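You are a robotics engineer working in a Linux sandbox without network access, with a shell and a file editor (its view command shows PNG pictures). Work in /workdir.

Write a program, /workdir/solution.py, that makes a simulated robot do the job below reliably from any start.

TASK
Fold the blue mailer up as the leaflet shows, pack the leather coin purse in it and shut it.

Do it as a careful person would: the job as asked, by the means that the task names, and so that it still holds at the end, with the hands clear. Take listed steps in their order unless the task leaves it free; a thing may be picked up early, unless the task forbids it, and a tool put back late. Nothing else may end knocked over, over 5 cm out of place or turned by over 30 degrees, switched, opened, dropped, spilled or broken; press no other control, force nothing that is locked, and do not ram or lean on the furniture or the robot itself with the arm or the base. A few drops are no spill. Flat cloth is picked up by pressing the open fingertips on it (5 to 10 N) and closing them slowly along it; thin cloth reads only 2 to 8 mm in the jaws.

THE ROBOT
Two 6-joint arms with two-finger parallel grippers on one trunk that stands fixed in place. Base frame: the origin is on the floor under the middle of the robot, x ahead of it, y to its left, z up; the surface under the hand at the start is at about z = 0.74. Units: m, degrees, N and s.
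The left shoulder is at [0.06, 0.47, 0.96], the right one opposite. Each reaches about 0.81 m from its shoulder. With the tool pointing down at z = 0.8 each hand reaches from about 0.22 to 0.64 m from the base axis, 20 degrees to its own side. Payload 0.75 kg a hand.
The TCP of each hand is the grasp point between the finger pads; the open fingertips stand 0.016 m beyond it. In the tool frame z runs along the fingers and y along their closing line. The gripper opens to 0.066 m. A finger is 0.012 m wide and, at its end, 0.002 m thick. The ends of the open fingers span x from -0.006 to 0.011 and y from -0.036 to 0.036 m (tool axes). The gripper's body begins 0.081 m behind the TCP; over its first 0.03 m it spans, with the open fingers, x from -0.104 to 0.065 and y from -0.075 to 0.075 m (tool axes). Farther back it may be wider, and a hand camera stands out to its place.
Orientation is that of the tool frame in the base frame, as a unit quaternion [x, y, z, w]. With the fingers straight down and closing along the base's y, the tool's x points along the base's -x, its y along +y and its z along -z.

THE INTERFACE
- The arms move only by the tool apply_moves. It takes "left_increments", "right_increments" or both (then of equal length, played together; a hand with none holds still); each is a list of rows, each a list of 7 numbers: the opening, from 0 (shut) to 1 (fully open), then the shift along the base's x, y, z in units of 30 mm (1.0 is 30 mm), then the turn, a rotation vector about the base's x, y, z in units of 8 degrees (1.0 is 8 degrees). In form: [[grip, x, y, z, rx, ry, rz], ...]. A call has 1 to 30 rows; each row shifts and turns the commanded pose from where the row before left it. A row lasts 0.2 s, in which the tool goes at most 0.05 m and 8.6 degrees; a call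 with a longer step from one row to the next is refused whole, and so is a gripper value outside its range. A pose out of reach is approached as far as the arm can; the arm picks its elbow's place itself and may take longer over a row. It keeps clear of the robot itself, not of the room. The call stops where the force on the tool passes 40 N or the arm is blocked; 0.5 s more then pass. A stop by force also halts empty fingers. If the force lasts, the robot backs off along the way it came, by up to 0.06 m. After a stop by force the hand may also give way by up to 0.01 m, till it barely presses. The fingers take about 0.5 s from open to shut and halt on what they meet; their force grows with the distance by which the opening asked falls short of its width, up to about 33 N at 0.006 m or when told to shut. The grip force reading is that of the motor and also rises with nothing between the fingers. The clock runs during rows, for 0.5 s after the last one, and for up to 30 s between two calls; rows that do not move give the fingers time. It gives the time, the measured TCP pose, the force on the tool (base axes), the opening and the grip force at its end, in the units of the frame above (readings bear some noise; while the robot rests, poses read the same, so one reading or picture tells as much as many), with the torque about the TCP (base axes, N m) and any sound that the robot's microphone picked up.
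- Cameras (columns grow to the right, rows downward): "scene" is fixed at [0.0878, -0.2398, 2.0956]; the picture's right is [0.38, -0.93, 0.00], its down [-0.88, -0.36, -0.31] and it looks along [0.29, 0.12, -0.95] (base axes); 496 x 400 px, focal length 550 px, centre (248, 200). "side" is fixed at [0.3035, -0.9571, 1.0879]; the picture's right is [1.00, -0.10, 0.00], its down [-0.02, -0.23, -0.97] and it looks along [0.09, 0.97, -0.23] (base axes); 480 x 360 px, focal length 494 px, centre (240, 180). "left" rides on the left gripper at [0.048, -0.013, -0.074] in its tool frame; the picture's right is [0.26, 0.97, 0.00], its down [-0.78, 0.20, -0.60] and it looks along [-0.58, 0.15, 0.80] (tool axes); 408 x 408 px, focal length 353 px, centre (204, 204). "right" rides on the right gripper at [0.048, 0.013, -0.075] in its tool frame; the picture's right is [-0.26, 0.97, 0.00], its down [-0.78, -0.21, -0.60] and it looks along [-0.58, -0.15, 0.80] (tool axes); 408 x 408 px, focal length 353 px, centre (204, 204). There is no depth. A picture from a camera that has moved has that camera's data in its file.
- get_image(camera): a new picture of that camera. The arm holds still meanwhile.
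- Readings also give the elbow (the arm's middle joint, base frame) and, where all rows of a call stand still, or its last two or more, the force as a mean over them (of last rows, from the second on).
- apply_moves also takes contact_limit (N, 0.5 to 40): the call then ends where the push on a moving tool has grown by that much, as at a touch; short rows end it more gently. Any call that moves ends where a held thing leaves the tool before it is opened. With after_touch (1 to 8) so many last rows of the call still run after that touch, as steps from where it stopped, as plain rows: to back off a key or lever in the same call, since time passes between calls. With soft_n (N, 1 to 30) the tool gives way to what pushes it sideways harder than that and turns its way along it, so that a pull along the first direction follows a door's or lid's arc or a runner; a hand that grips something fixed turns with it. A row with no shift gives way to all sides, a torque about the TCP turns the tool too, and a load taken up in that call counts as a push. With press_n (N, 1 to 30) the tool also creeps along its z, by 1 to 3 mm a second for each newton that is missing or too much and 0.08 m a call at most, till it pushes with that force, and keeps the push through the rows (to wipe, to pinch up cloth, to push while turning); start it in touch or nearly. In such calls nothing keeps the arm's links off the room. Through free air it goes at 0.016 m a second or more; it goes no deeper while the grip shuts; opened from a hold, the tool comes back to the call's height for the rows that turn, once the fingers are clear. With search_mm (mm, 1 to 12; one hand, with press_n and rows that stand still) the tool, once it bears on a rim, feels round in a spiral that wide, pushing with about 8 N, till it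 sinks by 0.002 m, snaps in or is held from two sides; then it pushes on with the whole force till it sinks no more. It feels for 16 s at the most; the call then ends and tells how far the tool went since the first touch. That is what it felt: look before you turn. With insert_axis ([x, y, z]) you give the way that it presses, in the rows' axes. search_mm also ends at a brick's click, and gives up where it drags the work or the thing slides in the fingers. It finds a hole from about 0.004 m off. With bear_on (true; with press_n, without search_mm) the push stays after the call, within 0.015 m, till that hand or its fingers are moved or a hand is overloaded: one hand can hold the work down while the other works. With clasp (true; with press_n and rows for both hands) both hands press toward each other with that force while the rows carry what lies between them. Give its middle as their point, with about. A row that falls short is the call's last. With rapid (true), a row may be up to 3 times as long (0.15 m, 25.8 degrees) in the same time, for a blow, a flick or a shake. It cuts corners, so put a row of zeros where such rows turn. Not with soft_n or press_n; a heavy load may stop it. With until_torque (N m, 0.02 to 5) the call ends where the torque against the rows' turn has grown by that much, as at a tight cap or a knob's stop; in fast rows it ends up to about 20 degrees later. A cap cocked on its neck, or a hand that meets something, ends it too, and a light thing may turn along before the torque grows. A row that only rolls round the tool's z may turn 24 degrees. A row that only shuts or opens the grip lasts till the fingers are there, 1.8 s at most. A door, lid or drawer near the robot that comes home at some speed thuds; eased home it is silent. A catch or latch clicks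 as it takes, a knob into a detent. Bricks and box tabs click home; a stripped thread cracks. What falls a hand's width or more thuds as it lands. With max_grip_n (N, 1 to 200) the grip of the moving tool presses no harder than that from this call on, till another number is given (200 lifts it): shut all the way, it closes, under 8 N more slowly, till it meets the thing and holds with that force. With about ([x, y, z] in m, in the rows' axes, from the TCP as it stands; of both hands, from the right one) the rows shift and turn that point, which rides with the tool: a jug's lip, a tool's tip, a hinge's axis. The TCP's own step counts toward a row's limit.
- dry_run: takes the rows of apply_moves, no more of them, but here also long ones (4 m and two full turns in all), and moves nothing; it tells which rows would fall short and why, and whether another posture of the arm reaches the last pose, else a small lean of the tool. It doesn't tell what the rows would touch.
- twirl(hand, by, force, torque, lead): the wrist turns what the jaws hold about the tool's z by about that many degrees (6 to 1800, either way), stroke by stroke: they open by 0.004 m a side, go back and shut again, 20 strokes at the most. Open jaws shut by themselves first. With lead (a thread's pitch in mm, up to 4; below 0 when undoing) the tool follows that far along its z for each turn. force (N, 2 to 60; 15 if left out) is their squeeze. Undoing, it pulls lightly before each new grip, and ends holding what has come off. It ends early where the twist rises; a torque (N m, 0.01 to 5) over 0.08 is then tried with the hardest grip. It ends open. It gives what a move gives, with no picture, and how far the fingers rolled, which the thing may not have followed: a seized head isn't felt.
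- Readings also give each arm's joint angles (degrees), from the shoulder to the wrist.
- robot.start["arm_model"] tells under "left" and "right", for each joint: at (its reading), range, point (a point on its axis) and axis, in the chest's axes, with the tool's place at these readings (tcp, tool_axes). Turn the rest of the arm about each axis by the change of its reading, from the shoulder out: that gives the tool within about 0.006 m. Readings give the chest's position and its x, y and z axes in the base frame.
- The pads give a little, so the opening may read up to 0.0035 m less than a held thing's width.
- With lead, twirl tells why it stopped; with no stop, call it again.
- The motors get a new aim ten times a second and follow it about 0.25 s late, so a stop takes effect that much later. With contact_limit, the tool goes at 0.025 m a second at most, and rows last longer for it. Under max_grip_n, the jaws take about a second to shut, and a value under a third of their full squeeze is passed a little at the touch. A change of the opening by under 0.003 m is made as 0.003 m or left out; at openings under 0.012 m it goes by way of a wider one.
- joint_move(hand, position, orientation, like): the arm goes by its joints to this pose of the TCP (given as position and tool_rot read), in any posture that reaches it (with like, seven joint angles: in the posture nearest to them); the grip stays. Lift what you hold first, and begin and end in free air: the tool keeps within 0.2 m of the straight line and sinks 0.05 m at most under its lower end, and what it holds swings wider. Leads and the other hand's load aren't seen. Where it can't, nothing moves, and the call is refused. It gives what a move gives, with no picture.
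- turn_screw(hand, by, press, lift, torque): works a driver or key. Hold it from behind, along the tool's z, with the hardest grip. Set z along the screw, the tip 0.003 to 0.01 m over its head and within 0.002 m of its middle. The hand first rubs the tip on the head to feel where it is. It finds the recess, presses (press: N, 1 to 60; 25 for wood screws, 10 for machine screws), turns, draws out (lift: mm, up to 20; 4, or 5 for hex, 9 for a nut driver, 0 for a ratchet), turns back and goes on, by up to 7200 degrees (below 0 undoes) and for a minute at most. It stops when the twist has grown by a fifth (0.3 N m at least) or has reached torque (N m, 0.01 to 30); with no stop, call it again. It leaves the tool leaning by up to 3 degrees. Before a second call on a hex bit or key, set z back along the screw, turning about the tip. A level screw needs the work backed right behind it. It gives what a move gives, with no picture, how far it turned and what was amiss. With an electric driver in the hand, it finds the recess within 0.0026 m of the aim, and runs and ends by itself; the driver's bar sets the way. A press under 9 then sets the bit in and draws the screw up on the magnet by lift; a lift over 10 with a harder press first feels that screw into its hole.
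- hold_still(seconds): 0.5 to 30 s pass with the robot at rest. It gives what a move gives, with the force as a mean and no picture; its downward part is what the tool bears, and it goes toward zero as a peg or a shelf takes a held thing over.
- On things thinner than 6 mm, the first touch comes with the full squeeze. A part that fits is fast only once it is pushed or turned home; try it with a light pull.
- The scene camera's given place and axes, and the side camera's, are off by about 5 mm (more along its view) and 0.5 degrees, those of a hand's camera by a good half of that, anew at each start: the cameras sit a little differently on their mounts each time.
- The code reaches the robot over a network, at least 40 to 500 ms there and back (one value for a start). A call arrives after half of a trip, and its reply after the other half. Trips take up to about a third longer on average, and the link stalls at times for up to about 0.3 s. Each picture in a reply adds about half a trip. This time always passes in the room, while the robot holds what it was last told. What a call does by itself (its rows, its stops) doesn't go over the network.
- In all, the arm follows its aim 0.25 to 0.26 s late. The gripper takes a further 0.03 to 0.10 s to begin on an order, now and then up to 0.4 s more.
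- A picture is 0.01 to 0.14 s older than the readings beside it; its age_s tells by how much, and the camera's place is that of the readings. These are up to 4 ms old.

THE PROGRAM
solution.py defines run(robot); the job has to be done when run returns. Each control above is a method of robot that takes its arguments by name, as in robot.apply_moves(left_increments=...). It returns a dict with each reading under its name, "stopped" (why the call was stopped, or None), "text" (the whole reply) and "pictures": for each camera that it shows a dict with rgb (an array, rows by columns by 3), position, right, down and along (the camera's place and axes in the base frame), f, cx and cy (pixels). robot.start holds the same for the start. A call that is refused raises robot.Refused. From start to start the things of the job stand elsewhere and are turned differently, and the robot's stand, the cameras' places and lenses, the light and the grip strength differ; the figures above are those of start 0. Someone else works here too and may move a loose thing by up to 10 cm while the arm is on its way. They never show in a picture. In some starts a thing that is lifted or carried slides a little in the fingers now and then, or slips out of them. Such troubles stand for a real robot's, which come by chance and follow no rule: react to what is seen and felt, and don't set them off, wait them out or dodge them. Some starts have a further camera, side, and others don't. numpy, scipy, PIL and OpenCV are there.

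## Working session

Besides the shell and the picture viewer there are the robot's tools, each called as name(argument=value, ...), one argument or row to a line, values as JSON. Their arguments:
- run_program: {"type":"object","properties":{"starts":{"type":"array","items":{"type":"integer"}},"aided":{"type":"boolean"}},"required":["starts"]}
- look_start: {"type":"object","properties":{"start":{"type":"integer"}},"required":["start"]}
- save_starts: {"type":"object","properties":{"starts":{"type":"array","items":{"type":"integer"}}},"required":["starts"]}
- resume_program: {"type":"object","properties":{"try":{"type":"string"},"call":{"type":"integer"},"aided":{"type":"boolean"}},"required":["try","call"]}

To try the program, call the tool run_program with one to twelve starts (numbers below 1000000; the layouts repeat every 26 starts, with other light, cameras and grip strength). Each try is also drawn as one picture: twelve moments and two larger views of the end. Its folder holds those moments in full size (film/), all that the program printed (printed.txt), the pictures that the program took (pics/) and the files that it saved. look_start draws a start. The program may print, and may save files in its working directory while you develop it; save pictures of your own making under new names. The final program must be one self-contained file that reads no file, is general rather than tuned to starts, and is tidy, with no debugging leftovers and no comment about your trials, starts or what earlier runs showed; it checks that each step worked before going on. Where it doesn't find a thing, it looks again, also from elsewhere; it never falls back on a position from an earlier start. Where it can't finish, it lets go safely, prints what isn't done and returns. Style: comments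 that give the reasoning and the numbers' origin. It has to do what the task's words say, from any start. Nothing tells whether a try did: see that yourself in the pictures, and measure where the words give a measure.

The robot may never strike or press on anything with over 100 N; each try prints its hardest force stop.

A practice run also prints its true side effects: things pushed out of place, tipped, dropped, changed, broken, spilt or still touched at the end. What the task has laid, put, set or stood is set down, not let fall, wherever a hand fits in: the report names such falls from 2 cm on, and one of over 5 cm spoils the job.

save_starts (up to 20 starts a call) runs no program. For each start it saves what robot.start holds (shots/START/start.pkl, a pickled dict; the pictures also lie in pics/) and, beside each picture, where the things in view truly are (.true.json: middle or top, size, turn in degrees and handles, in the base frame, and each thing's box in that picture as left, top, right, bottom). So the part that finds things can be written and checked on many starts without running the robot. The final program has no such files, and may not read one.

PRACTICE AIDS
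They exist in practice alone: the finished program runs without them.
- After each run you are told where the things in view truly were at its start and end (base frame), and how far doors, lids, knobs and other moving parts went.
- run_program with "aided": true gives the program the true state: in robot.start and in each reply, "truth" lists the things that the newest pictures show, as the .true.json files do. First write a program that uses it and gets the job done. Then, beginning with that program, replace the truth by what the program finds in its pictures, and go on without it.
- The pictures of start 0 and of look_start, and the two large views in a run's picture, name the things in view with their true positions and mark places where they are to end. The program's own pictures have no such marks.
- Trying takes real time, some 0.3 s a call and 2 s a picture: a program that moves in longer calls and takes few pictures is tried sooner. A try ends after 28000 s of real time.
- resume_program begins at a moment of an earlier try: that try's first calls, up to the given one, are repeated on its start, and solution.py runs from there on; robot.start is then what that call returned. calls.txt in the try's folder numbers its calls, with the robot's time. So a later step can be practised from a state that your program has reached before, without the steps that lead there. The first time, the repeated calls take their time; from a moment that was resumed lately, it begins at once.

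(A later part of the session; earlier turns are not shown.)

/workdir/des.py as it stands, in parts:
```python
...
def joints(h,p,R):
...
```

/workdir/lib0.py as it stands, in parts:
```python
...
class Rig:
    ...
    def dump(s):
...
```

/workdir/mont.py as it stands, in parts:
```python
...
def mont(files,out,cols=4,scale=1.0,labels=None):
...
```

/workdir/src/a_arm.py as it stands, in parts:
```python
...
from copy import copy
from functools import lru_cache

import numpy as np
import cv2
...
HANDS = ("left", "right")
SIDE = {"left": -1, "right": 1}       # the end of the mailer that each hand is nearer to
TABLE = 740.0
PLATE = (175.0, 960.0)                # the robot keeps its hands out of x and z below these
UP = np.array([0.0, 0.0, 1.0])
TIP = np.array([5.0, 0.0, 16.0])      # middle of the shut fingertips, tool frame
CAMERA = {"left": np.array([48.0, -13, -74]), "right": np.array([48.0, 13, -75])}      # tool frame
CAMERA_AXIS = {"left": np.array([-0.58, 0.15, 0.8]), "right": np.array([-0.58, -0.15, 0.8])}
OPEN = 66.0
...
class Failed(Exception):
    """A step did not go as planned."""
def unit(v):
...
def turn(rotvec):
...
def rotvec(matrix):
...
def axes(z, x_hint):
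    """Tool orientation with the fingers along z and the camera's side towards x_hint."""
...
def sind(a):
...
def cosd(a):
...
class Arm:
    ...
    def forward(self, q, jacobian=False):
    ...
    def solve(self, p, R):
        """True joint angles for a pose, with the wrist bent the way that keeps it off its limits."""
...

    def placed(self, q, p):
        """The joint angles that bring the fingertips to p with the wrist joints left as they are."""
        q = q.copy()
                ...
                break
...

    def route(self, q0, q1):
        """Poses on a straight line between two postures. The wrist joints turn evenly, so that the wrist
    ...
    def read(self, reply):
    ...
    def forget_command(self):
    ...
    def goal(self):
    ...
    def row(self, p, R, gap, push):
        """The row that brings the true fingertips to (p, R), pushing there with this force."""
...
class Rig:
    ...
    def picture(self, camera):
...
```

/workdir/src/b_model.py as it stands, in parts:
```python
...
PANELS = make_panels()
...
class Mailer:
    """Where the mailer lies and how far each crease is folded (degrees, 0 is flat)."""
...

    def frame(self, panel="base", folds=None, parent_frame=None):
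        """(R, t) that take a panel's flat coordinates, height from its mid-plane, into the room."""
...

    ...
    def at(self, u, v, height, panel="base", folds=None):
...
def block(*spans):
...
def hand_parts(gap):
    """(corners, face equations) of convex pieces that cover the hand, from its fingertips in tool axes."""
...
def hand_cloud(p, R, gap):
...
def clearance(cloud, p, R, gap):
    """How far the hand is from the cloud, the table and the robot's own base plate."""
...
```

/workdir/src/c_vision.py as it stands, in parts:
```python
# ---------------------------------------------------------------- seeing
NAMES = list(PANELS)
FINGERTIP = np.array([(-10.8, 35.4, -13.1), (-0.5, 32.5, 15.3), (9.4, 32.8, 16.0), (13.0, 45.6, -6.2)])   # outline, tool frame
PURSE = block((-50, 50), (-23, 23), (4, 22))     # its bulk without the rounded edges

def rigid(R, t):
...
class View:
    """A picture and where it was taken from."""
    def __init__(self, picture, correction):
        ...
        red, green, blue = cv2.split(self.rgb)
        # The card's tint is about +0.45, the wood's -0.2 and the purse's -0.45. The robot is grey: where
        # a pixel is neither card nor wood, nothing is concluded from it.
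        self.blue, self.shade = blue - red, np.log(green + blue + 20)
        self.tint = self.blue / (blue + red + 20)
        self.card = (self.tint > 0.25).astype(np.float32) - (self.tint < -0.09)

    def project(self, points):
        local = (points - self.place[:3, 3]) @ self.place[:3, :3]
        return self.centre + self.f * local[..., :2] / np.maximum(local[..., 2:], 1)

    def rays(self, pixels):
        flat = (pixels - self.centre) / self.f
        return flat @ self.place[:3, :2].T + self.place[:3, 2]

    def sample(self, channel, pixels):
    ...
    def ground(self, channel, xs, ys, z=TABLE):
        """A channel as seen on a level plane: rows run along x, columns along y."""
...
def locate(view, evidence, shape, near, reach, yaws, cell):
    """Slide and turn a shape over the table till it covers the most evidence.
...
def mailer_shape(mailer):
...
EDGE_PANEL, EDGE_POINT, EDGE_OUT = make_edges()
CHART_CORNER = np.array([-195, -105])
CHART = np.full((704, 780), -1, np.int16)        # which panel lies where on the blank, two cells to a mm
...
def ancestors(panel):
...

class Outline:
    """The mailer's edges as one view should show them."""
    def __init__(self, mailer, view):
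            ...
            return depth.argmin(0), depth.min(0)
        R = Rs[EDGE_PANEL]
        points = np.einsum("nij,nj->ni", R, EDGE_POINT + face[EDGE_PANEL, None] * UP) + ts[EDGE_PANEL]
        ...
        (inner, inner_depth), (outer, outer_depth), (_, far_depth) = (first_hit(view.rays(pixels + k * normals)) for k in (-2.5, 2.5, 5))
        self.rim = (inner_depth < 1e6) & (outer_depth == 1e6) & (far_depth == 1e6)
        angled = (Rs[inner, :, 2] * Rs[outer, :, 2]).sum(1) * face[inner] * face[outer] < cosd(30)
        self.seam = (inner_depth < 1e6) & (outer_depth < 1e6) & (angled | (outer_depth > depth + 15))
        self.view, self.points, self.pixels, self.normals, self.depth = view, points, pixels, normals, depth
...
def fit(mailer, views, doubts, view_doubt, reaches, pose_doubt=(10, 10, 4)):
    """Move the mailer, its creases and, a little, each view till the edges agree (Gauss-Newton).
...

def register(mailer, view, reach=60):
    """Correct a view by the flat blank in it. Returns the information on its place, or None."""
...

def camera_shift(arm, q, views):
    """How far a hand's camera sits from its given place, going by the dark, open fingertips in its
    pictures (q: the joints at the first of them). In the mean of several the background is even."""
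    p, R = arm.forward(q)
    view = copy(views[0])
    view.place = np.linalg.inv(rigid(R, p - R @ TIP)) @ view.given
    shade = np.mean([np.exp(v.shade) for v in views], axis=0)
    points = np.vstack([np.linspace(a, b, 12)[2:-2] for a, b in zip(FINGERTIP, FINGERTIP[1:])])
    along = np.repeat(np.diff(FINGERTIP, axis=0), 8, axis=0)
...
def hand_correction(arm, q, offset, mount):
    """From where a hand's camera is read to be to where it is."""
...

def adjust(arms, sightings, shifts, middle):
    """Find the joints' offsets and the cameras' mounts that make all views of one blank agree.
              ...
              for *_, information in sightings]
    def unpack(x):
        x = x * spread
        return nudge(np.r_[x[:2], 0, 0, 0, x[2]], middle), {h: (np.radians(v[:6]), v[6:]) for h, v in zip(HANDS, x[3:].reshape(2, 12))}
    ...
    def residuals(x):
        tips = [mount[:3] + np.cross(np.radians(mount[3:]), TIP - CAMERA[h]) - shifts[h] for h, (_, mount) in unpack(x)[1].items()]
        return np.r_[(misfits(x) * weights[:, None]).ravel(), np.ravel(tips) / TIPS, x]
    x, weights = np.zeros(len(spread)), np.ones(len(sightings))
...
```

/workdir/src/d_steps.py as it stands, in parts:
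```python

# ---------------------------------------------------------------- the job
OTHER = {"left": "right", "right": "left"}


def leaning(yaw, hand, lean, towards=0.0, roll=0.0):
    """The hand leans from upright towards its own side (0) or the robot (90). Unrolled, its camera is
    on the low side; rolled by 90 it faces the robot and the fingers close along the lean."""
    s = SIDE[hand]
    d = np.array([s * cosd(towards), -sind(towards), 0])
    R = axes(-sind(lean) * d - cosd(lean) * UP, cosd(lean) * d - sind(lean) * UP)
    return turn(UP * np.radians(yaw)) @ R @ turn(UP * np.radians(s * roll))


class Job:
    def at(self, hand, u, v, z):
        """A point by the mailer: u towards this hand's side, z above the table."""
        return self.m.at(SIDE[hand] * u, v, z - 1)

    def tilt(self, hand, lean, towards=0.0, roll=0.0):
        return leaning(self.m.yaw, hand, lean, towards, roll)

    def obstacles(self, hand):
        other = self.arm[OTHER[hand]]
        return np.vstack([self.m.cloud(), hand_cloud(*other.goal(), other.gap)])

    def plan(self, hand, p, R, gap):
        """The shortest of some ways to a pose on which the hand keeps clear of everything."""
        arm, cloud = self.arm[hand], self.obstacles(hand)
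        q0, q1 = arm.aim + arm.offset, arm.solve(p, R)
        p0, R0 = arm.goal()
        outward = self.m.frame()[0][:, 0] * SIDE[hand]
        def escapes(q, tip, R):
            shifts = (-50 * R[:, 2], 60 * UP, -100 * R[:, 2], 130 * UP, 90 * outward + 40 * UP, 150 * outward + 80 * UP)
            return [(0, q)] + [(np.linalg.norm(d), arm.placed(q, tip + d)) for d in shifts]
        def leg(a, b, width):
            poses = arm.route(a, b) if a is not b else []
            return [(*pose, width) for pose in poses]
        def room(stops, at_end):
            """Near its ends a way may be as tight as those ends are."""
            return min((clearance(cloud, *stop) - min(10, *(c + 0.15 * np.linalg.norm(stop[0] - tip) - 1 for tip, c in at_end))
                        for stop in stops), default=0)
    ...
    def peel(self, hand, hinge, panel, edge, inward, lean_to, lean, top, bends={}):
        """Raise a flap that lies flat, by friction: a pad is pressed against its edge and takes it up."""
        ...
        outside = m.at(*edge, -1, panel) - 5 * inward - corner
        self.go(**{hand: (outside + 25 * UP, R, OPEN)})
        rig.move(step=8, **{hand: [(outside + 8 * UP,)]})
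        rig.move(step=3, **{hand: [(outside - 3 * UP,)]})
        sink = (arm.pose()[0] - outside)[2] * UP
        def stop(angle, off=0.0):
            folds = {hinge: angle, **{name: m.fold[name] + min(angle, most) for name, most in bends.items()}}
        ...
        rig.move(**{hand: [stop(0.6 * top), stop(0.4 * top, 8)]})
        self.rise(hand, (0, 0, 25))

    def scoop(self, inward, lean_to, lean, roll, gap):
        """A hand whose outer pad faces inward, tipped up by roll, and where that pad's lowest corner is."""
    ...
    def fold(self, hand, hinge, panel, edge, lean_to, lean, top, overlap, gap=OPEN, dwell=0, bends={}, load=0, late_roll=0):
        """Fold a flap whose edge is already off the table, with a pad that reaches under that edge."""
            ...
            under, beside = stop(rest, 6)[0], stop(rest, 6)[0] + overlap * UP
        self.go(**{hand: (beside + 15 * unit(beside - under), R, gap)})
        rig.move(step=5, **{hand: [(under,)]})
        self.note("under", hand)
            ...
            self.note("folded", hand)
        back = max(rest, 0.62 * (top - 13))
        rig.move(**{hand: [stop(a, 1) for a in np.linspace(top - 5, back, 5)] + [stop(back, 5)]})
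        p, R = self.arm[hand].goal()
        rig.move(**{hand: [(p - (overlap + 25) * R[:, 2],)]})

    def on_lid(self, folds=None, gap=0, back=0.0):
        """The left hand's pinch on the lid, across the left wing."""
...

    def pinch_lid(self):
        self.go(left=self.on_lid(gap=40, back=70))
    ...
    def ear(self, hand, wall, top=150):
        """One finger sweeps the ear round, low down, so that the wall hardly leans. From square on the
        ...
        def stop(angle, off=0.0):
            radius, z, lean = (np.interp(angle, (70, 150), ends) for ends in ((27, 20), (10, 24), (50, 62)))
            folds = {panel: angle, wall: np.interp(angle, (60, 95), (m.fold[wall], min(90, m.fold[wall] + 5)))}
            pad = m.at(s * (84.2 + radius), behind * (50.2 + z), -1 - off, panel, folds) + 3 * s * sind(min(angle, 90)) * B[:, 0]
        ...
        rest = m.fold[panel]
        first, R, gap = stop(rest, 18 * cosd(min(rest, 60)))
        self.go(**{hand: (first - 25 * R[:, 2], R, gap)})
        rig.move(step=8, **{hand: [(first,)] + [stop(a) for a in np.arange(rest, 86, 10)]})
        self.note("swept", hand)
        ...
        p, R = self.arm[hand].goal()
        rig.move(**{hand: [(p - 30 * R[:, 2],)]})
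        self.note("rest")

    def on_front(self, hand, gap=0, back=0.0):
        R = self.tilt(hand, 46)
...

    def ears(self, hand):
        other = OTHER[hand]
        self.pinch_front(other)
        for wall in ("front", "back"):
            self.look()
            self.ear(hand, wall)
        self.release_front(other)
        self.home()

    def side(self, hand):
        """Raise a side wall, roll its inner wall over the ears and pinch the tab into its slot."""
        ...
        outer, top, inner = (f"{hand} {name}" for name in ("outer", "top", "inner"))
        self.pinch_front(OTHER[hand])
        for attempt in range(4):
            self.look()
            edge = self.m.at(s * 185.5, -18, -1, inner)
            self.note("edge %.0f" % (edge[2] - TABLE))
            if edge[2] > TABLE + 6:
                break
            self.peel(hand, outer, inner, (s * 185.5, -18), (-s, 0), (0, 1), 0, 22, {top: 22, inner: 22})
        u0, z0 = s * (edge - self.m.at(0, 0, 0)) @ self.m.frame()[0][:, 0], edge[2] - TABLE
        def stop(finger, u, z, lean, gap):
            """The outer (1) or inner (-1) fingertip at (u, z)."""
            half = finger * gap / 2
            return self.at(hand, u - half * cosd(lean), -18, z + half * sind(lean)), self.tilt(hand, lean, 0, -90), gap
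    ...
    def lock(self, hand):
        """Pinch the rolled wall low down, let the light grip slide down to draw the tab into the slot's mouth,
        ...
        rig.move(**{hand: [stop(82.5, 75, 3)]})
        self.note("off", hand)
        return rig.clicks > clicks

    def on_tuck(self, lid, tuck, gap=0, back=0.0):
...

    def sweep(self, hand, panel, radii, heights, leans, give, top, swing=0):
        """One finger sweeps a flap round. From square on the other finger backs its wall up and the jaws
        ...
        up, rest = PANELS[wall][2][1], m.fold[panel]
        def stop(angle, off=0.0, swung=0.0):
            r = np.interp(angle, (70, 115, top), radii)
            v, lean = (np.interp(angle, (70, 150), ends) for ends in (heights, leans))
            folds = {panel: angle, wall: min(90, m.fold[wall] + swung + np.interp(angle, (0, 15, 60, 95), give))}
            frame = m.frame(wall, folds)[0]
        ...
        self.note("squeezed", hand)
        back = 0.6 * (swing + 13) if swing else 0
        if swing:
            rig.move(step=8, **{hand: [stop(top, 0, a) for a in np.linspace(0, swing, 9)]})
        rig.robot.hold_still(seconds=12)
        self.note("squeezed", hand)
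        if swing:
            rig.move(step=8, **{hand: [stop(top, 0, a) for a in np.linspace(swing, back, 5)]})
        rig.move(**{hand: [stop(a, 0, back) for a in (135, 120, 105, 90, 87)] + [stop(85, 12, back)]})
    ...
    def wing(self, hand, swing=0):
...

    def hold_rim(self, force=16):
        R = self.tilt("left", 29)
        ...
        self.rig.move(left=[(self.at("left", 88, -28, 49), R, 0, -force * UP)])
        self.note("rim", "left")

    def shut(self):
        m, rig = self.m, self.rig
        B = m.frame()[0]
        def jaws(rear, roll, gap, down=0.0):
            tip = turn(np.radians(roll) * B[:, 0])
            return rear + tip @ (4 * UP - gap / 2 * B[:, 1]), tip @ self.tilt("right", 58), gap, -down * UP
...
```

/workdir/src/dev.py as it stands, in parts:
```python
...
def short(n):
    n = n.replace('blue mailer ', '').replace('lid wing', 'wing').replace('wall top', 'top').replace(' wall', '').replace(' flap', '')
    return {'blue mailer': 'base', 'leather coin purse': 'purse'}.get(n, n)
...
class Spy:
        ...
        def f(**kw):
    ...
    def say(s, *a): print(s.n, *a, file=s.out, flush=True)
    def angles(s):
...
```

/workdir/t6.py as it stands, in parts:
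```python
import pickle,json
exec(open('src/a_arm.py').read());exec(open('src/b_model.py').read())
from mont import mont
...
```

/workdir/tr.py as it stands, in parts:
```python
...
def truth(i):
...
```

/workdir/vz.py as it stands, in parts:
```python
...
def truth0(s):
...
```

```bash
cd /workdir && python3 - <<'E'
s=open('src/c_vision.py').read()
a=s.index("        # The card's tint is about"); b=s.index("    def project(")
s=s[:a]+'''        self.blue, self.shade = blue - red, np.log(green + blue + 20)
        tint = self.blue / (blue + red + 20)
        # With the colour cast taken out, the tint is -0.17 on the wood, -0.31 on the purse and 0.34 on the
        # card. The robot is grey: where a pixel is neither card nor wood, nothing is concluded from it.
        wood = (tint < -0.05) & (red > 70)
        self.tint = tint - (np.clip(np.median(tint[wood]) + 0.17, -0.07, 0.07) if wood.mean() > 0.05 else 0)
        self.card = (self.tint > 0.24).astype(np.float32) - (self.tint < -0.085)
        hue = (red - green) / np.maximum(red - blue, 1)      # 0.55 on the purse; yellow is 0.1, red 0.8
        orange = (self.tint < -0.245) & (np.abs(hue - 0.53) < 0.18) & (red > 50)
        self.orange = np.where(orange, 1, -0.5 * np.abs(self.card)).astype(np.float32)

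'''+s[b:]
a=s.index("class Outline:"); b=s.index("        R = Rs[EDGE_PANEL]")
s=s[:a]+'''def depth_on(number, R, t, eye, rays):
    """How far along each ray a panel is met (infinite for a miss), and which of its faces is seen."""
    origin, rays = (eye - t) @ R, rays @ R
    face = np.sign(origin[2])
    depth = (face - origin[2]) / (rays[:, 2] + 1e-9)
    cells = np.clip(2 * (origin[:2] + depth[:, None] * rays[:, :2] - CHART_CORNER) + 0.5, 0, (779, 703)).astype(int)
    return np.where((CHART[cells[:, 1], cells[:, 0]] == number) & (depth > 0), depth, np.inf), face


class Outline:
    """The mailer's edges as one view should show them."""

    def __init__(self, mailer, view):
        Rs, ts = (np.array(part) for part in zip(*mailer.frames().values()))
        eye = view.place[:3, 3]
        face = np.sign(((eye - ts) * Rs[:, :, 2]).sum(1))
        def first_hit(rays):
            depth = np.array([depth_on(number, R, t, eye, rays)[0] for number, (R, t) in enumerate(zip(Rs, ts))])
            return depth.argmin(0), depth.min(0)
'''+s[b:]
s=s.replace("self.rim = (inner_depth < 1e6) & (outer_depth == 1e6) & (far_depth == 1e6)","self.rim = np.isfinite(inner_depth) & np.isinf(outer_depth) & np.isinf(far_depth)")
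s=s.replace("self.seam = (inner_depth < 1e6) & (outer_depth < 1e6) & (","self.seam = np.isfinite(inner_depth + outer_depth) & (")
s=s.replace('''def register(''','''class Patches:
    """Scores guesses of the mailer by areas: card should show where it is, wood where it is not, and
    each face should be evenly lit. Unlike edges, this also tells far guesses apart."""

    def __init__(self, mailer, views):
        self.views, self.known = [], {}
        for view in views:
            middle = mailer.at(0, 40, 30)
            scale = view.f / np.linalg.norm(middle - view.place[:3, 3])
            steps = np.arange(-260, 260, 4.0) * scale
            pixels = (view.project(middle) + block(steps, steps, [0])[:, :2])[None]
            card, shade = (view.sample(channel, pixels)[0] for channel in (view.card, view.shade))
            sure = np.abs(card) > 0.9
            self.views.append((view.place[:3, 3], view.rays(pixels[0, sure]), card[sure] > 0, shade[sure]))

    def cost(self, mailer):
        frames, total = mailer.frames(), 0
        for k, (eye, rays, card, shade) in enumerate(self.views):
            nearest, owner = np.full(len(rays), np.inf), np.zeros(len(rays), int)
            for number, (R, t) in enumerate(frames.values()):
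                key = (k, number, R.round(4).tobytes(), t.round(2).tobytes())
                if key not in self.known:
                    depth = depth_on(number, R, t, eye, rays)[0]
                    hits = np.flatnonzero(np.isfinite(depth))
                    self.known[key] = hits, depth[hits]
                hits, depth = self.known[key]
                front = depth < nearest[hits]
                nearest[hits[front]], owner[hits[front]] = depth[front], number
            covered = np.isfinite(nearest)
            owner, shade = owner[covered & card], shade[covered & card]
            mean = np.bincount(owner, shade) / np.maximum(np.bincount(owner), 1)
            total += (covered != card).sum() + 0.6 * np.minimum(((shade - mean[owner]) / 0.2) ** 2, 1).sum()
        return total

    def search(self, mailer, hinges):
        """Try each of these creases all through its range, alone and against the next one out."""
        expected = dict(mailer.fold)
        def cost(folds):
            mailer.fold = folds
            return self.cost(mailer) + 0.05 * sum(abs(folds[h] - expected[h]) for h in hinges)
        moves = [{h: 1} for h in hinges] + [{a: 1, b: -1} for a in hinges for b in hinges if a in ancestors(b)[1:]]
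        best = dict(expected)
        for steps in (np.arange(-120, 121, 6), np.arange(-40, 41, 4), np.arange(-6, 7, 2)):
            for move in moves:
                guesses = [{**best, **{h: best[h] + sense * step for h, sense in move.items()}} for step in steps]
                best = min([best] + [g for g in guesses if all(LEAST.get(h, -6) <= g[h] <= 130 for h in move)], key=cost)
        mailer.fold = best


def track(mailer, views, loose):
    """The mailer as the views show it. loose: the creases that may be far from what is expected."""
    mailer, patches = mailer.copy(), Patches(mailer, views)
    patches.search(mailer, loose)
    moved = mailer.copy()
    moved.x, moved.y, moved.yaw, _ = locate(views[0], views[0].card, mailer_shape(mailer), np.array([mailer.x, mailer.y]), 140,
                                            mailer.yaw + np.arange(-36, 37, 3), 3)
    if patches.cost(moved) < 0.85 * patches.cost(mailer):
        mailer = moved
        patches.search(mailer, loose)
    doubts = {hinge: 8.0 if hinge in loose else 2.0 for hinge in mailer.fold}
    _, counts = fit(mailer, views, doubts, (0.8, 0.2), (8, 5, 3, 2))
    return mailer, counts.sum()


def leaflet_foot(view):
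    """Points along the near edge of the white leaflet, if one stands on the table."""
    xs, ys = np.arange(380, 900, 5.0), np.arange(-450, 451, 5.0)
    white = (np.abs(view.tint - 0.03) < 0.1) & (view.rgb[..., 2] > 1.12 * np.median(view.rgb[view.card < 0][:, 2]))
    white = cv2.morphologyEx((view.ground(white.astype(np.float32), xs, ys) > 0.5).astype(np.uint8), cv2.MORPH_CLOSE, np.ones((3, 3)))
    _, labels, stats, _ = cv2.connectedComponentsWithStats(white)
    large = np.flatnonzero(stats[1:, cv2.CC_STAT_AREA] > 300) + 1
    white = np.isin(labels, large)
    return np.array([(xs[column.argmax()], y, TABLE) for column, y in zip(white.T, ys) if column.any()]).reshape(-1, 3)


def register(''')
s=s.replace('''def camera_shift(arm, q, views):
    """How far a hand's camera sits from its given place, going by the dark, open fingertips in its
    pictures (q: the joints at the first of them). In the mean of several the background is even."""
    p, R = arm.forward(q)
    view = copy(views[0])
    view.place = np.linalg.inv(rigid(R, p - R @ TIP)) @ view.given
    shade = np.mean([np.exp(v.shade) for v in views], axis=0)
''','''def camera_shift(arm, shots):
    """How far a hand's camera sits from its given place, going by the dark, open fingertips in its
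    pictures. shots: (joint readings, view); in their mean the background is even."""
    tools = [rigid(R, p - R @ TIP) for p, R in (arm.forward(q) for q, _ in shots)]
    view = copy(shots[0][1])
    view.place = np.mean([np.linalg.inv(tool) @ v.given for tool, (_, v) in zip(tools, shots)], axis=0)
    shade = np.mean([np.exp(v.shade) for _, v in shots], axis=0)
''')
s=s.replace("def adjust(arms, sightings, shifts, middle):","def adjust(arms, sightings, middle):")
s=s.replace("np.ravel(tips) / TIPS","np.ravel(tips) / 0.4")
s=s.replace('''    def unpack(x):
        x = x * spread''','''    shifts = {h: camera_shift(arms[h], [(q, view) for hand, q, view, _ in sightings if hand == h]) for h in HANDS}
    def unpack(x):
        x = x * spread''')
s=s.replace("NAMES = list(PANELS)\n","NAMES = list(PANELS)\nLEAST = {\"lid\": -60, \"tuck\": -30, \"left wing\": -30, \"right wing\": -30}     # the table stops the others\n")
open('src/c_vision.py','w').write(s)

s=open('src/b_model.py').read()
s=s.replace('''    def frame(self, panel''','''    def copy(self):
        twin = Mailer(self.x, self.y, self.yaw)
        twin.fold = dict(self.fold)
        return twin

    def frame(self, panel''')
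open('src/b_model.py','w').write(s)

s=open('src/a_arm.py').read()
s=s.replace('''    def placed(self''','''    def reaches(self, p, R, bend=18):
        """Whether a pose can be held with the elbow and the wrist both bent and no joint at its limit."""
        q = self.solve(p, R)
        tip = self.forward(q, True)[0]
        inside = ((q > self.limits[:, 0] + 0.1) & (q < self.limits[:, 1] - 0.1)).all()
        return inside and np.linalg.norm(tip - p) < 1 and q[4] > np.radians(bend) and np.linalg.norm(self.joints[4] - self.joints[1]) < 585

    def placed(self''')
open('src/a_arm.py','w').write(s)
E
cat > t9.py <<'E'
exec(open('vz.py').read())
ims=[]
for s in range(26):
    st=pickle.load(open(f'shots/{s}/start.pkl','rb'));T=truth0(s);P=T.get('leather coin purse');out=f'{s:2d}'
    v=View(st['pictures']['scene'],np.eye(4));t=time.time()
    x,y,yaw,sh=locate(v,v.orange,purse_shape,np.array([460.,-130]),300,np.arange(-180,0,6),3)
    F=leaflet_foot(v);L=T['mailer leaflet']
    print(s,'%.2f'%sh,np.array([x,y,(yaw-P['yaw']+90)%180-90])-(*np.array(P['centre'][:2])*1000,0),'%.2f'%(time.time()-t),len(F) and F[F[:,0].argmin()],L['centre'],L.get('yaw'))
    im=v.rgb[...,::-1].astype('u1').copy()
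    for p in v.project(F): cv2.circle(im,tuple(p.round().astype(int).tolist()),1,(0,0,255),-1)
    im[v.orange>0]=(0,255,0);ims.append(im)
mont(ims,'v/m.png',7,.55)
a=Arm(st,'left');print(np.degrees(a.limits))
E
python3 t9.py
```

```text
Traceback (most recent call last):
  File "/workdir/t9.py", line 7, in <module>
    F=leaflet_foot(v);L=T['mailer leaflet']
                        ~^^^^^^^^^^^^^^^^^^
KeyError: 'mailer leaflet'
```

View /workdir/v/m.png

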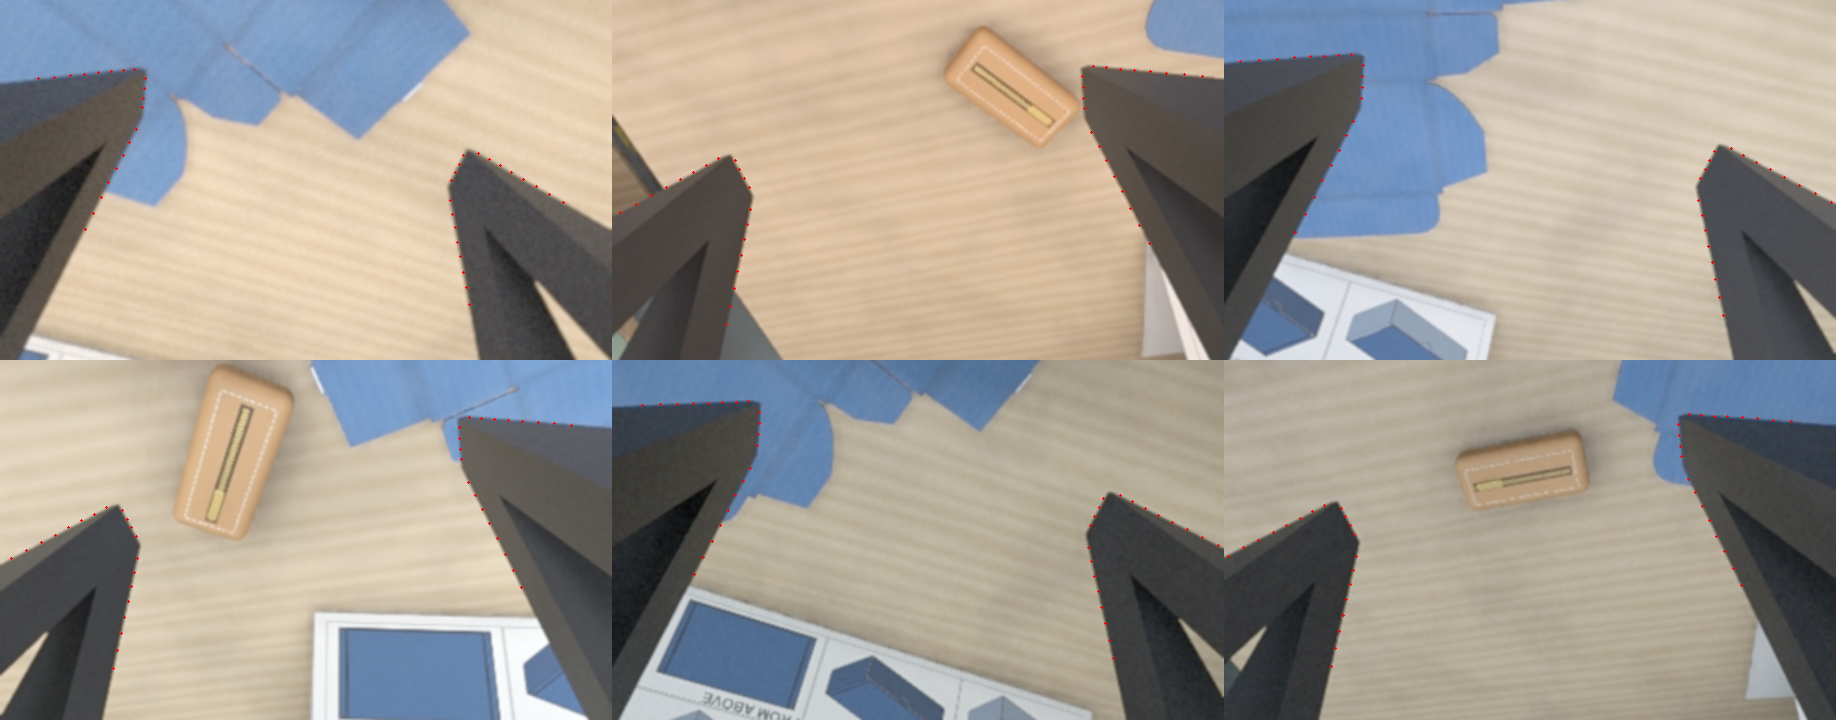

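```bash
cd /workdir && sed -i "s/L=T\['mailer leaflet'\]/L=T.get('mailer leaflet',{})/; s/L\['centre'\]/L.get('centre')/" t9.py && python3 t9.py
```

```text
0 0.00 [-21. -14.   5.] 0.04 [ 670. -210.  740.] None None
1 0.13 [-5. -1. -7.] 0.04 [585.  10. 740.] None None
2 0.41 [-3.  6.  3.] 0.02 [560.  20. 740.] None None
3 0.94 [2. 3. 3.] 0.04 [830. -65. 740.] None None
4 0.86 [ 1. -5.  3.] 0.04 [545. 315. 740.] None None
5 0.85 [-4.  5.  0.] 0.03 [615. -65. 740.] None None
6 0.00 [-197. -237.    8.] 0.03 [ 590. -115.  740.] None None
7 0.47 [ 9. -4.  0.] 0.03 [555. 350. 740.] None None
8 0.87 [-15.  -4.   0.] 0.03 [500. 155. 740.] [0.638, -0.001, 0.873] -79.0
9 0.50 [-12.  -4.   2.] 0.03 [655. 200. 740.] None None
10 0.84 [-10.   0.   0.] 0.03 [ 635. -165.  740.] None None
11 0.89 [-7.  1. -3.] 0.03 [745. -45. 740.] None None
12 0.79 [ 3. -6. -2.] 0.03 [ 645. -115.  740.] None None
13 0.90 [4. 9. 3.] 0.03 [635. 365. 740.] None None
14 0.70 [-1. -1.  2.] 0.04 [675. 130. 740.] None None
15 0.82 [-10.  -7.  -1.] 0.03 [550. 295. 740.] None None
16 0.71 [-2.  7.  1.] 0.03 [620.  -5. 740.] None None
17 0.85 [  3. -17.  -2.] 0.04 [700.  90. 740.] None None
18 0.90 [ 1.  5. -1.] 0.04 [ 595. -170.  740.] None None
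19 0.00 [360. 257.  11.] 0.03 [560. 255. 740.] None None
20 0.52 [ 7.  8. -2.] 0.03 [ 640. -165.  740.] None None
21 0.84 [-6.  1. -2.] 0.03 [ 680. -215.  740.] None None
22 0.77 [ 0.  8. -2.] 0.03 [650. -10. 740.] None None
23 0.27 [ 23.  37. -88.] 0.04 [ 615. -110.  740.] None None
24 0.40 [-4.  9. -1.] 0.03 [ 530. -215.  740.] None None
25 0.92 [  2. -10.  -2.] 0.03 [670. -50. 740.] None None
[[-175.  175.]
 [-104.   70.]
 [   2.  178.]
 [-175.  175.]
 [-105.  126.]
 [-175.  175.]]
```

View /workdir/v/m.png

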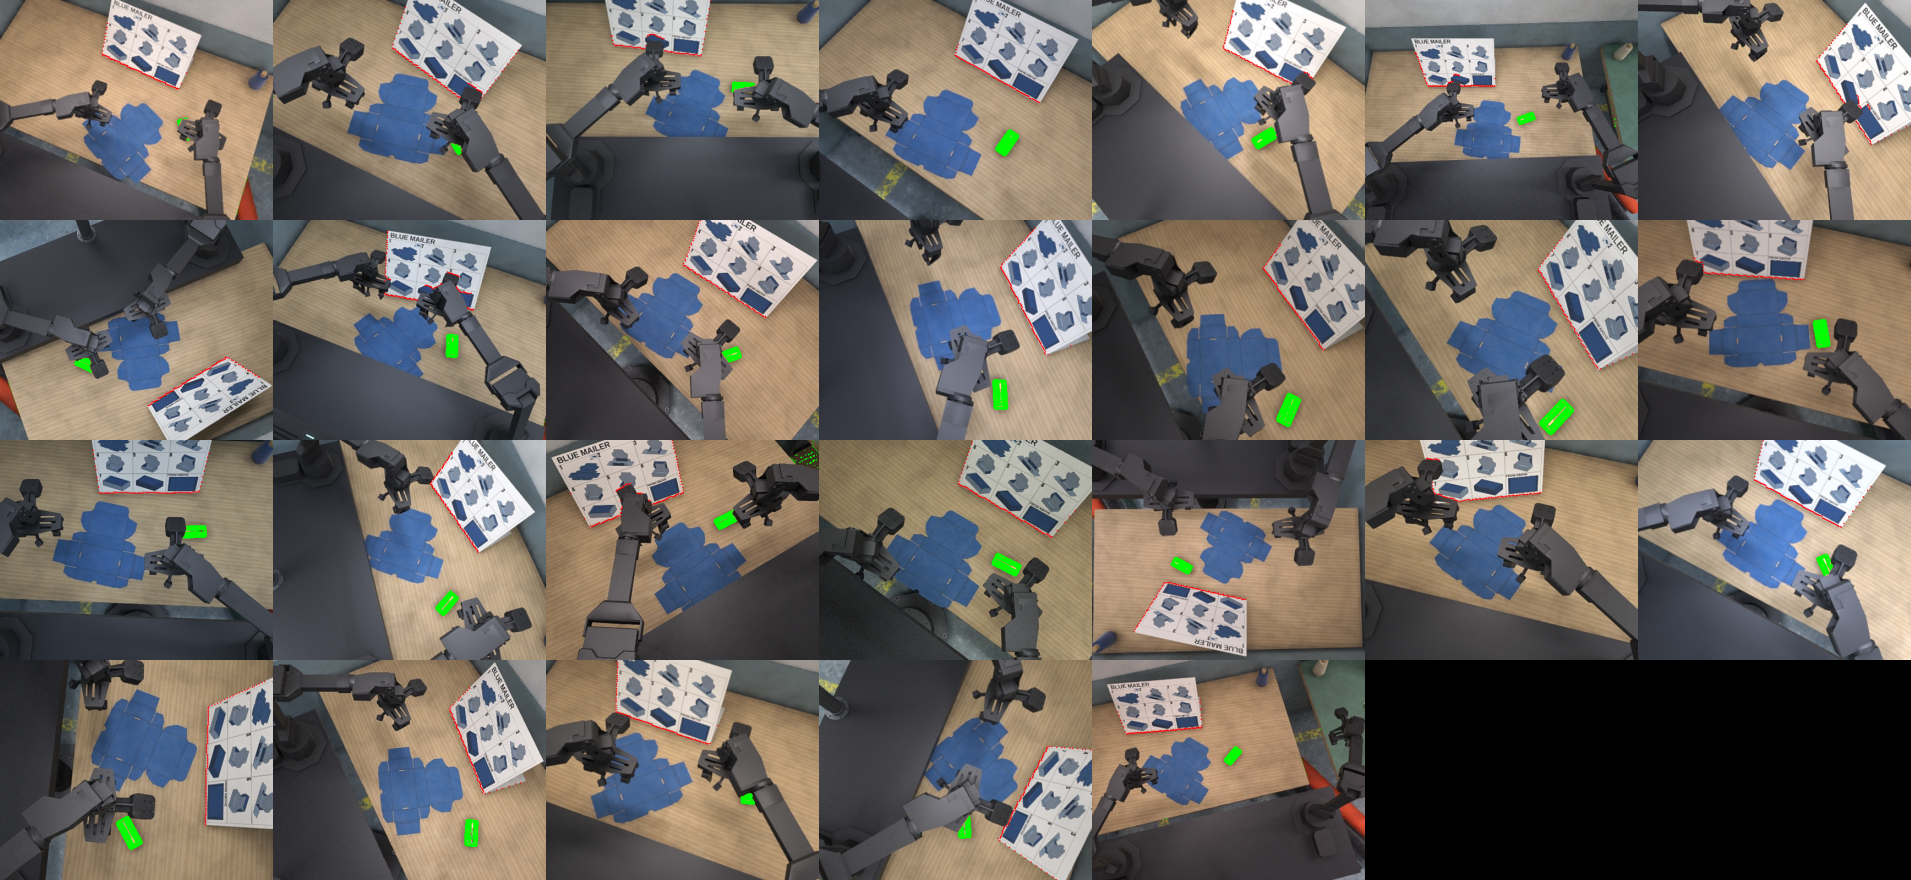

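```bash
cd /workdir && cp -r src bak/src_ctx7a && cat > src/d_moves.py <<'E'


# ---------------------------------------------------------------- getting about and looking
OTHER = {"left": "right", "right": "left"}


def leaning(yaw, hand, lean, towards=0.0, roll=0.0):
    """The hand leans from upright towards its own side (0) or the robot (90). Unrolled, its camera is
    on the low side; rolled by 90 it faces the robot and the fingers close along the lean."""
    s = SIDE[hand]
    d = np.array([s * cosd(towards), -sind(towards), 0])
    R = axes(-sind(lean) * d - cosd(lean) * UP, cosd(lean) * d - sind(lean) * UP)
    return turn(UP * np.radians(yaw)) @ R @ turn(UP * np.radians(s * roll))


class Bench:
    """What is known of the table, and how to get about over it."""

    def __init__(self, robot):
        self.rig = Rig(robot)
        self.arm = self.rig.arm
        self.m = None                      # the mailer
        self.loose = set()                 # its creases that were worked since the last look
        self.purse = None                  # x, y and yaw, as last seen
        self.leaflet = np.zeros((0, 3))    # points along its foot
        self.holder = None                 # the hand that holds the mailer down
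        self.scene_correction = np.eye(4)

    def at(self, hand, u, v, z):
        """A point by the mailer: u towards this hand's side, z above the table."""
        return self.m.at(SIDE[hand] * u, v, z - 1)

    def tilt(self, hand, lean, towards=0.0, roll=0.0):
        return leaning(self.m.yaw, hand, lean, towards, roll)

    def obstacles(self, hand):
        other = self.arm[OTHER[hand]]
        # The leaflet leans back by about 35 degrees; it is taken to stand steeper than that.
        clouds = [hand_cloud(*other.goal(), other.gap)] + [self.leaflet[::2] + (0.55 * z, 0, z) for z in range(0, 300, 12)]
        if self.m:
            clouds.append(self.m.cloud())
        if self.purse is not None:
            clouds.append(block(range(-52, 53, 8), range(-24, 25, 8), [24]) @ turn(UP * np.radians(self.purse[2])).T + (*self.purse[:2], TABLE))
        return np.vstack(clouds)

    def plan(self, hand, p, R, gap):
        """The shortest of some ways to a pose on which the hand keeps clear of everything."""
        arm, cloud = self.arm[hand], self.obstacles(hand)
        q0, q1 = arm.aim + arm.offset, arm.solve(p, R)
        p0, R0 = arm.goal()
        outward = np.array([0, -SIDE[hand], 0])
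        def escapes(q, tip, R):
            shifts = (-50 * R[:, 2], 60 * UP, -100 * R[:, 2], 130 * UP, 90 * outward + 40 * UP, 150 * outward + 80 * UP)
            return [(0, q)] + [(np.linalg.norm(d), arm.placed(q, tip + d)) for d in shifts]
        def leg(a, b, width):
            poses = arm.route(a, b) if a is not b else []
            return [(*pose, width) for pose in poses]
        def room(stops, at_end):
            """Near its ends a way may be as tight as those ends are."""
            return min((clearance(cloud, *stop) - min(10, *(c + 0.15 * np.linalg.norm(stop[0] - tip) - 1 for tip, c in at_end))
                        for stop in stops), default=0)
        at_end = [(p0, clearance(cloud, p0, R0, arm.gap)), (p, clearance(cloud, p, R, gap))]
        outs = [(cost, q, leg(q0, q, arm.gap)) for cost, q in escapes(q0, p0, R0)]
        ins = [(cost, q, leg(q, q1, gap)) for cost, q in escapes(q1, p, R)]
        outs, ins = ([way for way in ways if room(way[2], at_end) >= 0] for ways in (outs, ins))
        best = (-np.inf, None)
        for out, into in sorted(((a, b) for a in outs for b in ins), key=lambda pair: pair[0][0] + pair[1][0]):
            middle = leg(out[1], into[1], gap)
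            best = max(best, (room(middle, at_end), out[2] + middle + into[2]), key=lambda way: way[0])
            if best[0] >= 0:
                break
        if best[0] < -6:
            raise Failed(f"no free way for the {hand} hand")
        return best[1]

    def go(self, **goals):
        self.rig.move(step=40, **{hand: self.plan(hand, *goal) for hand, goal in goals.items()})

    def rise(self, hand, *by):
        """Stop pushing and move off by these steps: outward, towards the lid and up."""
        arm = self.arm[hand]
        arm.push = np.zeros(3)
        p = arm.goal()[0]
        self.rig.move(**{hand: [(p + self.m.frame()[0] @ (SIDE[hand] * u, v, z),) for u, v, z in by]})
        if hand == self.holder:
            self.holder = None

    def overlook(self, hand, x, y):
        """A pose out of the way, from which the hand's camera sees this spot from the side and above."""
        return np.array([np.clip(x, 300, 450), y - SIDE[hand] * 250, TABLE + 150]), leaning(-90, hand, 8), OPEN

    def settle(self, goals):
        goals = {h: goal for h, goal in goals.items() if np.linalg.norm(goal[0] - self.arm[h].goal()[0]) > 25 or self.arm[h].gap < OPEN}
        if goals:
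            self.go(**goals)
        for hand, arm in self.arm.items():
            if hand != self.holder and not arm.exact:
                self.rig.jump(hand, *arm.goal())

    def aside(self):
        self.settle({h: (np.array([330.0, -SIDE[h] * 420, TABLE + 220]), leaning(-90, h, 8), OPEN) for h in HANDS})

    def view(self, camera):
        arm = self.arm.get(camera)
        return View(self.rig.picture(camera), hand_correction(arm, arm.q, arm.offset, arm.mount) if arm else self.scene_correction)

    def look(self):
        """Withdraw the free hands and see how the mailer stands. Returns how far it has moved."""
        free = [h for h in HANDS if h != self.holder]
        x, y, _ = (self.m.at(0, -51, 0) + self.m.at(0, 198, 0, "lid")) / 2
        self.settle({h: self.overlook(h, x - 20, y) for h in free})
        return self.update([self.view(camera) for camera in ("scene", *free)])

    def update(self, views):
        before = self.m.at(0, 0, 0)
        self.m, edges = track(self.m, views, sorted(self.loose))
        if edges < 40:
            raise Failed("the mailer is not seen where it was")
        self.loose = set()
        return np.linalg.norm(self.m.at(0, 0, 0) - before)

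    def find_blank(self):
        """Find the flat blank in the scene camera's picture or, failing that, in a hand's."""
        self.aside()
        for camera in ("scene", "scene", *HANDS):
            if camera in HANDS:
                self.settle({camera: self.overlook(camera, 380, 0)})
            view = self.view(camera)
            if camera == "scene":
                self.leaflet = leaflet_foot(view)
            *pose, share = locate(view, view.card, mailer_shape(Mailer(0, 0, 0)), np.array([380.0, 0]), 330, np.arange(-270, 90, 5), 5)
            if share > 0.45:
                blank = Mailer(*pose)
                fit(blank, [view], {}, (0.01, 0.001), (5, 3, 2))
                return blank, view
        raise Failed("the mailer was not found")

    def viewpoints(self, hand, count):
        """Poses that show the blank from postures as unlike each other as can be."""
        arm, cloud, poses, postures = self.arm[hand], self.obstacles(hand), [], []
        for lean, towards, roll, distance in product((0, 18, 36, 52), (-30, 10, 50), range(-90, 91, 45), (260, 330)):
            R = leaning(-90, hand, lean, towards, roll)
            axis = R @ CAMERA_AXIS[hand]
            p = self.m.at(0, 45, 0) - distance * axis - R @ (CAMERA[hand] - TIP)
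            if axis[2] < -0.5 and p[2] > TABLE + 75 and arm.reaches(p, R, 25) and clearance(cloud, p, R, OPEN) > 23:
                poses.append((p, R, OPEN))
                postures.append(arm.solve(p, R) * (2, 2, 2, 1, 1.5, 0.7))
        apart = np.linalg.norm(np.array(postures)[:, None] - postures, axis=2)
        chosen = [int(apart.sum(1).argmax())]
        while len(chosen) < min(count, len(poses)):
            chosen.append(int(apart[chosen].min(0).argmax()))
        tour = [chosen.pop(0)]
        while chosen:
            tour.append(chosen.pop(int(apart[tour[-1], chosen].argmin())))
        return [poses[k] for k in tour]

    def survey(self):
        """Find the blank and use it as a gauge: the hands are read up to 20 mm from where they are, and
        the folds need about 2 mm."""
        for hand, arm in self.arm.items():
            self.rig.jump(hand, *arm.pose())
        self.m, _ = self.find_blank()
        for attempt in range(3):
            before, sightings = self.m, []
            for hand, arm in self.arm.items():
                for pose in self.viewpoints(hand, 10):
                    self.go(**{hand: pose})
                    view = self.view(hand)
                    information = register(self.m, view)
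                    if information is not None:
                        sightings.append((hand, arm.q.copy(), view, information))
                self.aside()
            self.m, view = self.find_blank()
            moved = np.linalg.norm(self.m.at(0, 150, 0) - before.at(0, 150, 0)) + np.linalg.norm(self.m.at(0, 0, 0) - before.at(0, 0, 0))
            if moved < 5 and all(sum(h == hand for h, *_ in sightings) >= 5 for hand in HANDS):
                break
        else:
            raise Failed("the arms could not be gauged on the blank")
        motion, misfit = adjust(self.arm, sightings, before.at(0, 0, 0))
        self.note("gauged %d %s" % (len(sightings), misfit.round(1)))
        x, y, *_ = motion @ (*before.at(0, 0, 0), 1)
        self.m = Mailer(x, y, before.yaw + np.degrees(rotvec(motion[:3, :3])[2]))
        view = self.view("scene")
        view.place = motion @ view.place
        fit(self.m.copy(), [view], {}, (8, 0.5), (4, 3, 2, 2), (1e-3,) * 3)
        self.scene_correction = view.place @ np.linalg.inv(view.given)
        self.leaflet = leaflet_foot(view)

    def spot_purse(self, camera, near, reach):
        view = self.view(camera)
        x, y, yaw, _ = locate(view, view.orange, purse_shape, np.array(near[:2]), reach, np.arange(-180, 0, 6), 3)
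        *pose, share = locate(view, view.orange, purse_shape, np.array([x, y]), 10, yaw + np.arange(-6, 7, 1.5), 1)
        self.note("purse %s %s %.2f" % (camera, np.round(pose), share))
        return np.array(pose) if share > 0.3 else None

    def find_purse(self):
        """Look where the purse was or the scene camera shows it, then all over the table."""
        hints = [self.purse, self.spot_purse("scene", (460, -130), 330)]
        for x, y in [hint[:2] for hint in hints[::-1] if hint is not None] + [(450, -150), (450, -330), (330, -250), (450, 30)]:
            self.settle({"right": self.overlook("right", x, y)})
            found = self.spot_purse("right", (x, y), 170)
            if found is not None:
                self.purse = found
                return found
        raise Failed("the purse was not found")

    def back_off(self):
        """After a mishap: let go and draw the hands back the way their fingers point."""
        self.holder = None
        for hand, arm in self.arm.items():
            arm.forget_command()
            p, R = arm.goal()
            if p[2] > TABLE + 120 and clearance(self.obstacles(hand), p, R, arm.gap) > 23:
                continue
            gap = min(OPEN, max(arm.gap, arm.width + 12))
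            for stops in ([(p + 2 * UP, R, gap)] * 3, [(p - 70 * R[:, 2] + 5 * UP,)]):
                try:
                    self.rig.move(step=10, **{hand: stops})
                except (Failed, self.rig.robot.Refused):
                    arm.forget_command()
E
python3 - <<'E'
s=open('/workdir/src/a_arm.py').read()
s=s.replace("from functools import lru_cache\n","from functools import lru_cache\nfrom itertools import product\n")
open('/workdir/src/a_arm.py','w').write(s)
old=open('/workdir/src/d_steps.py').read()
def part(a,b): return old[old.index("    def "+a+"("):old.index("    def "+b+"(")]
new='''

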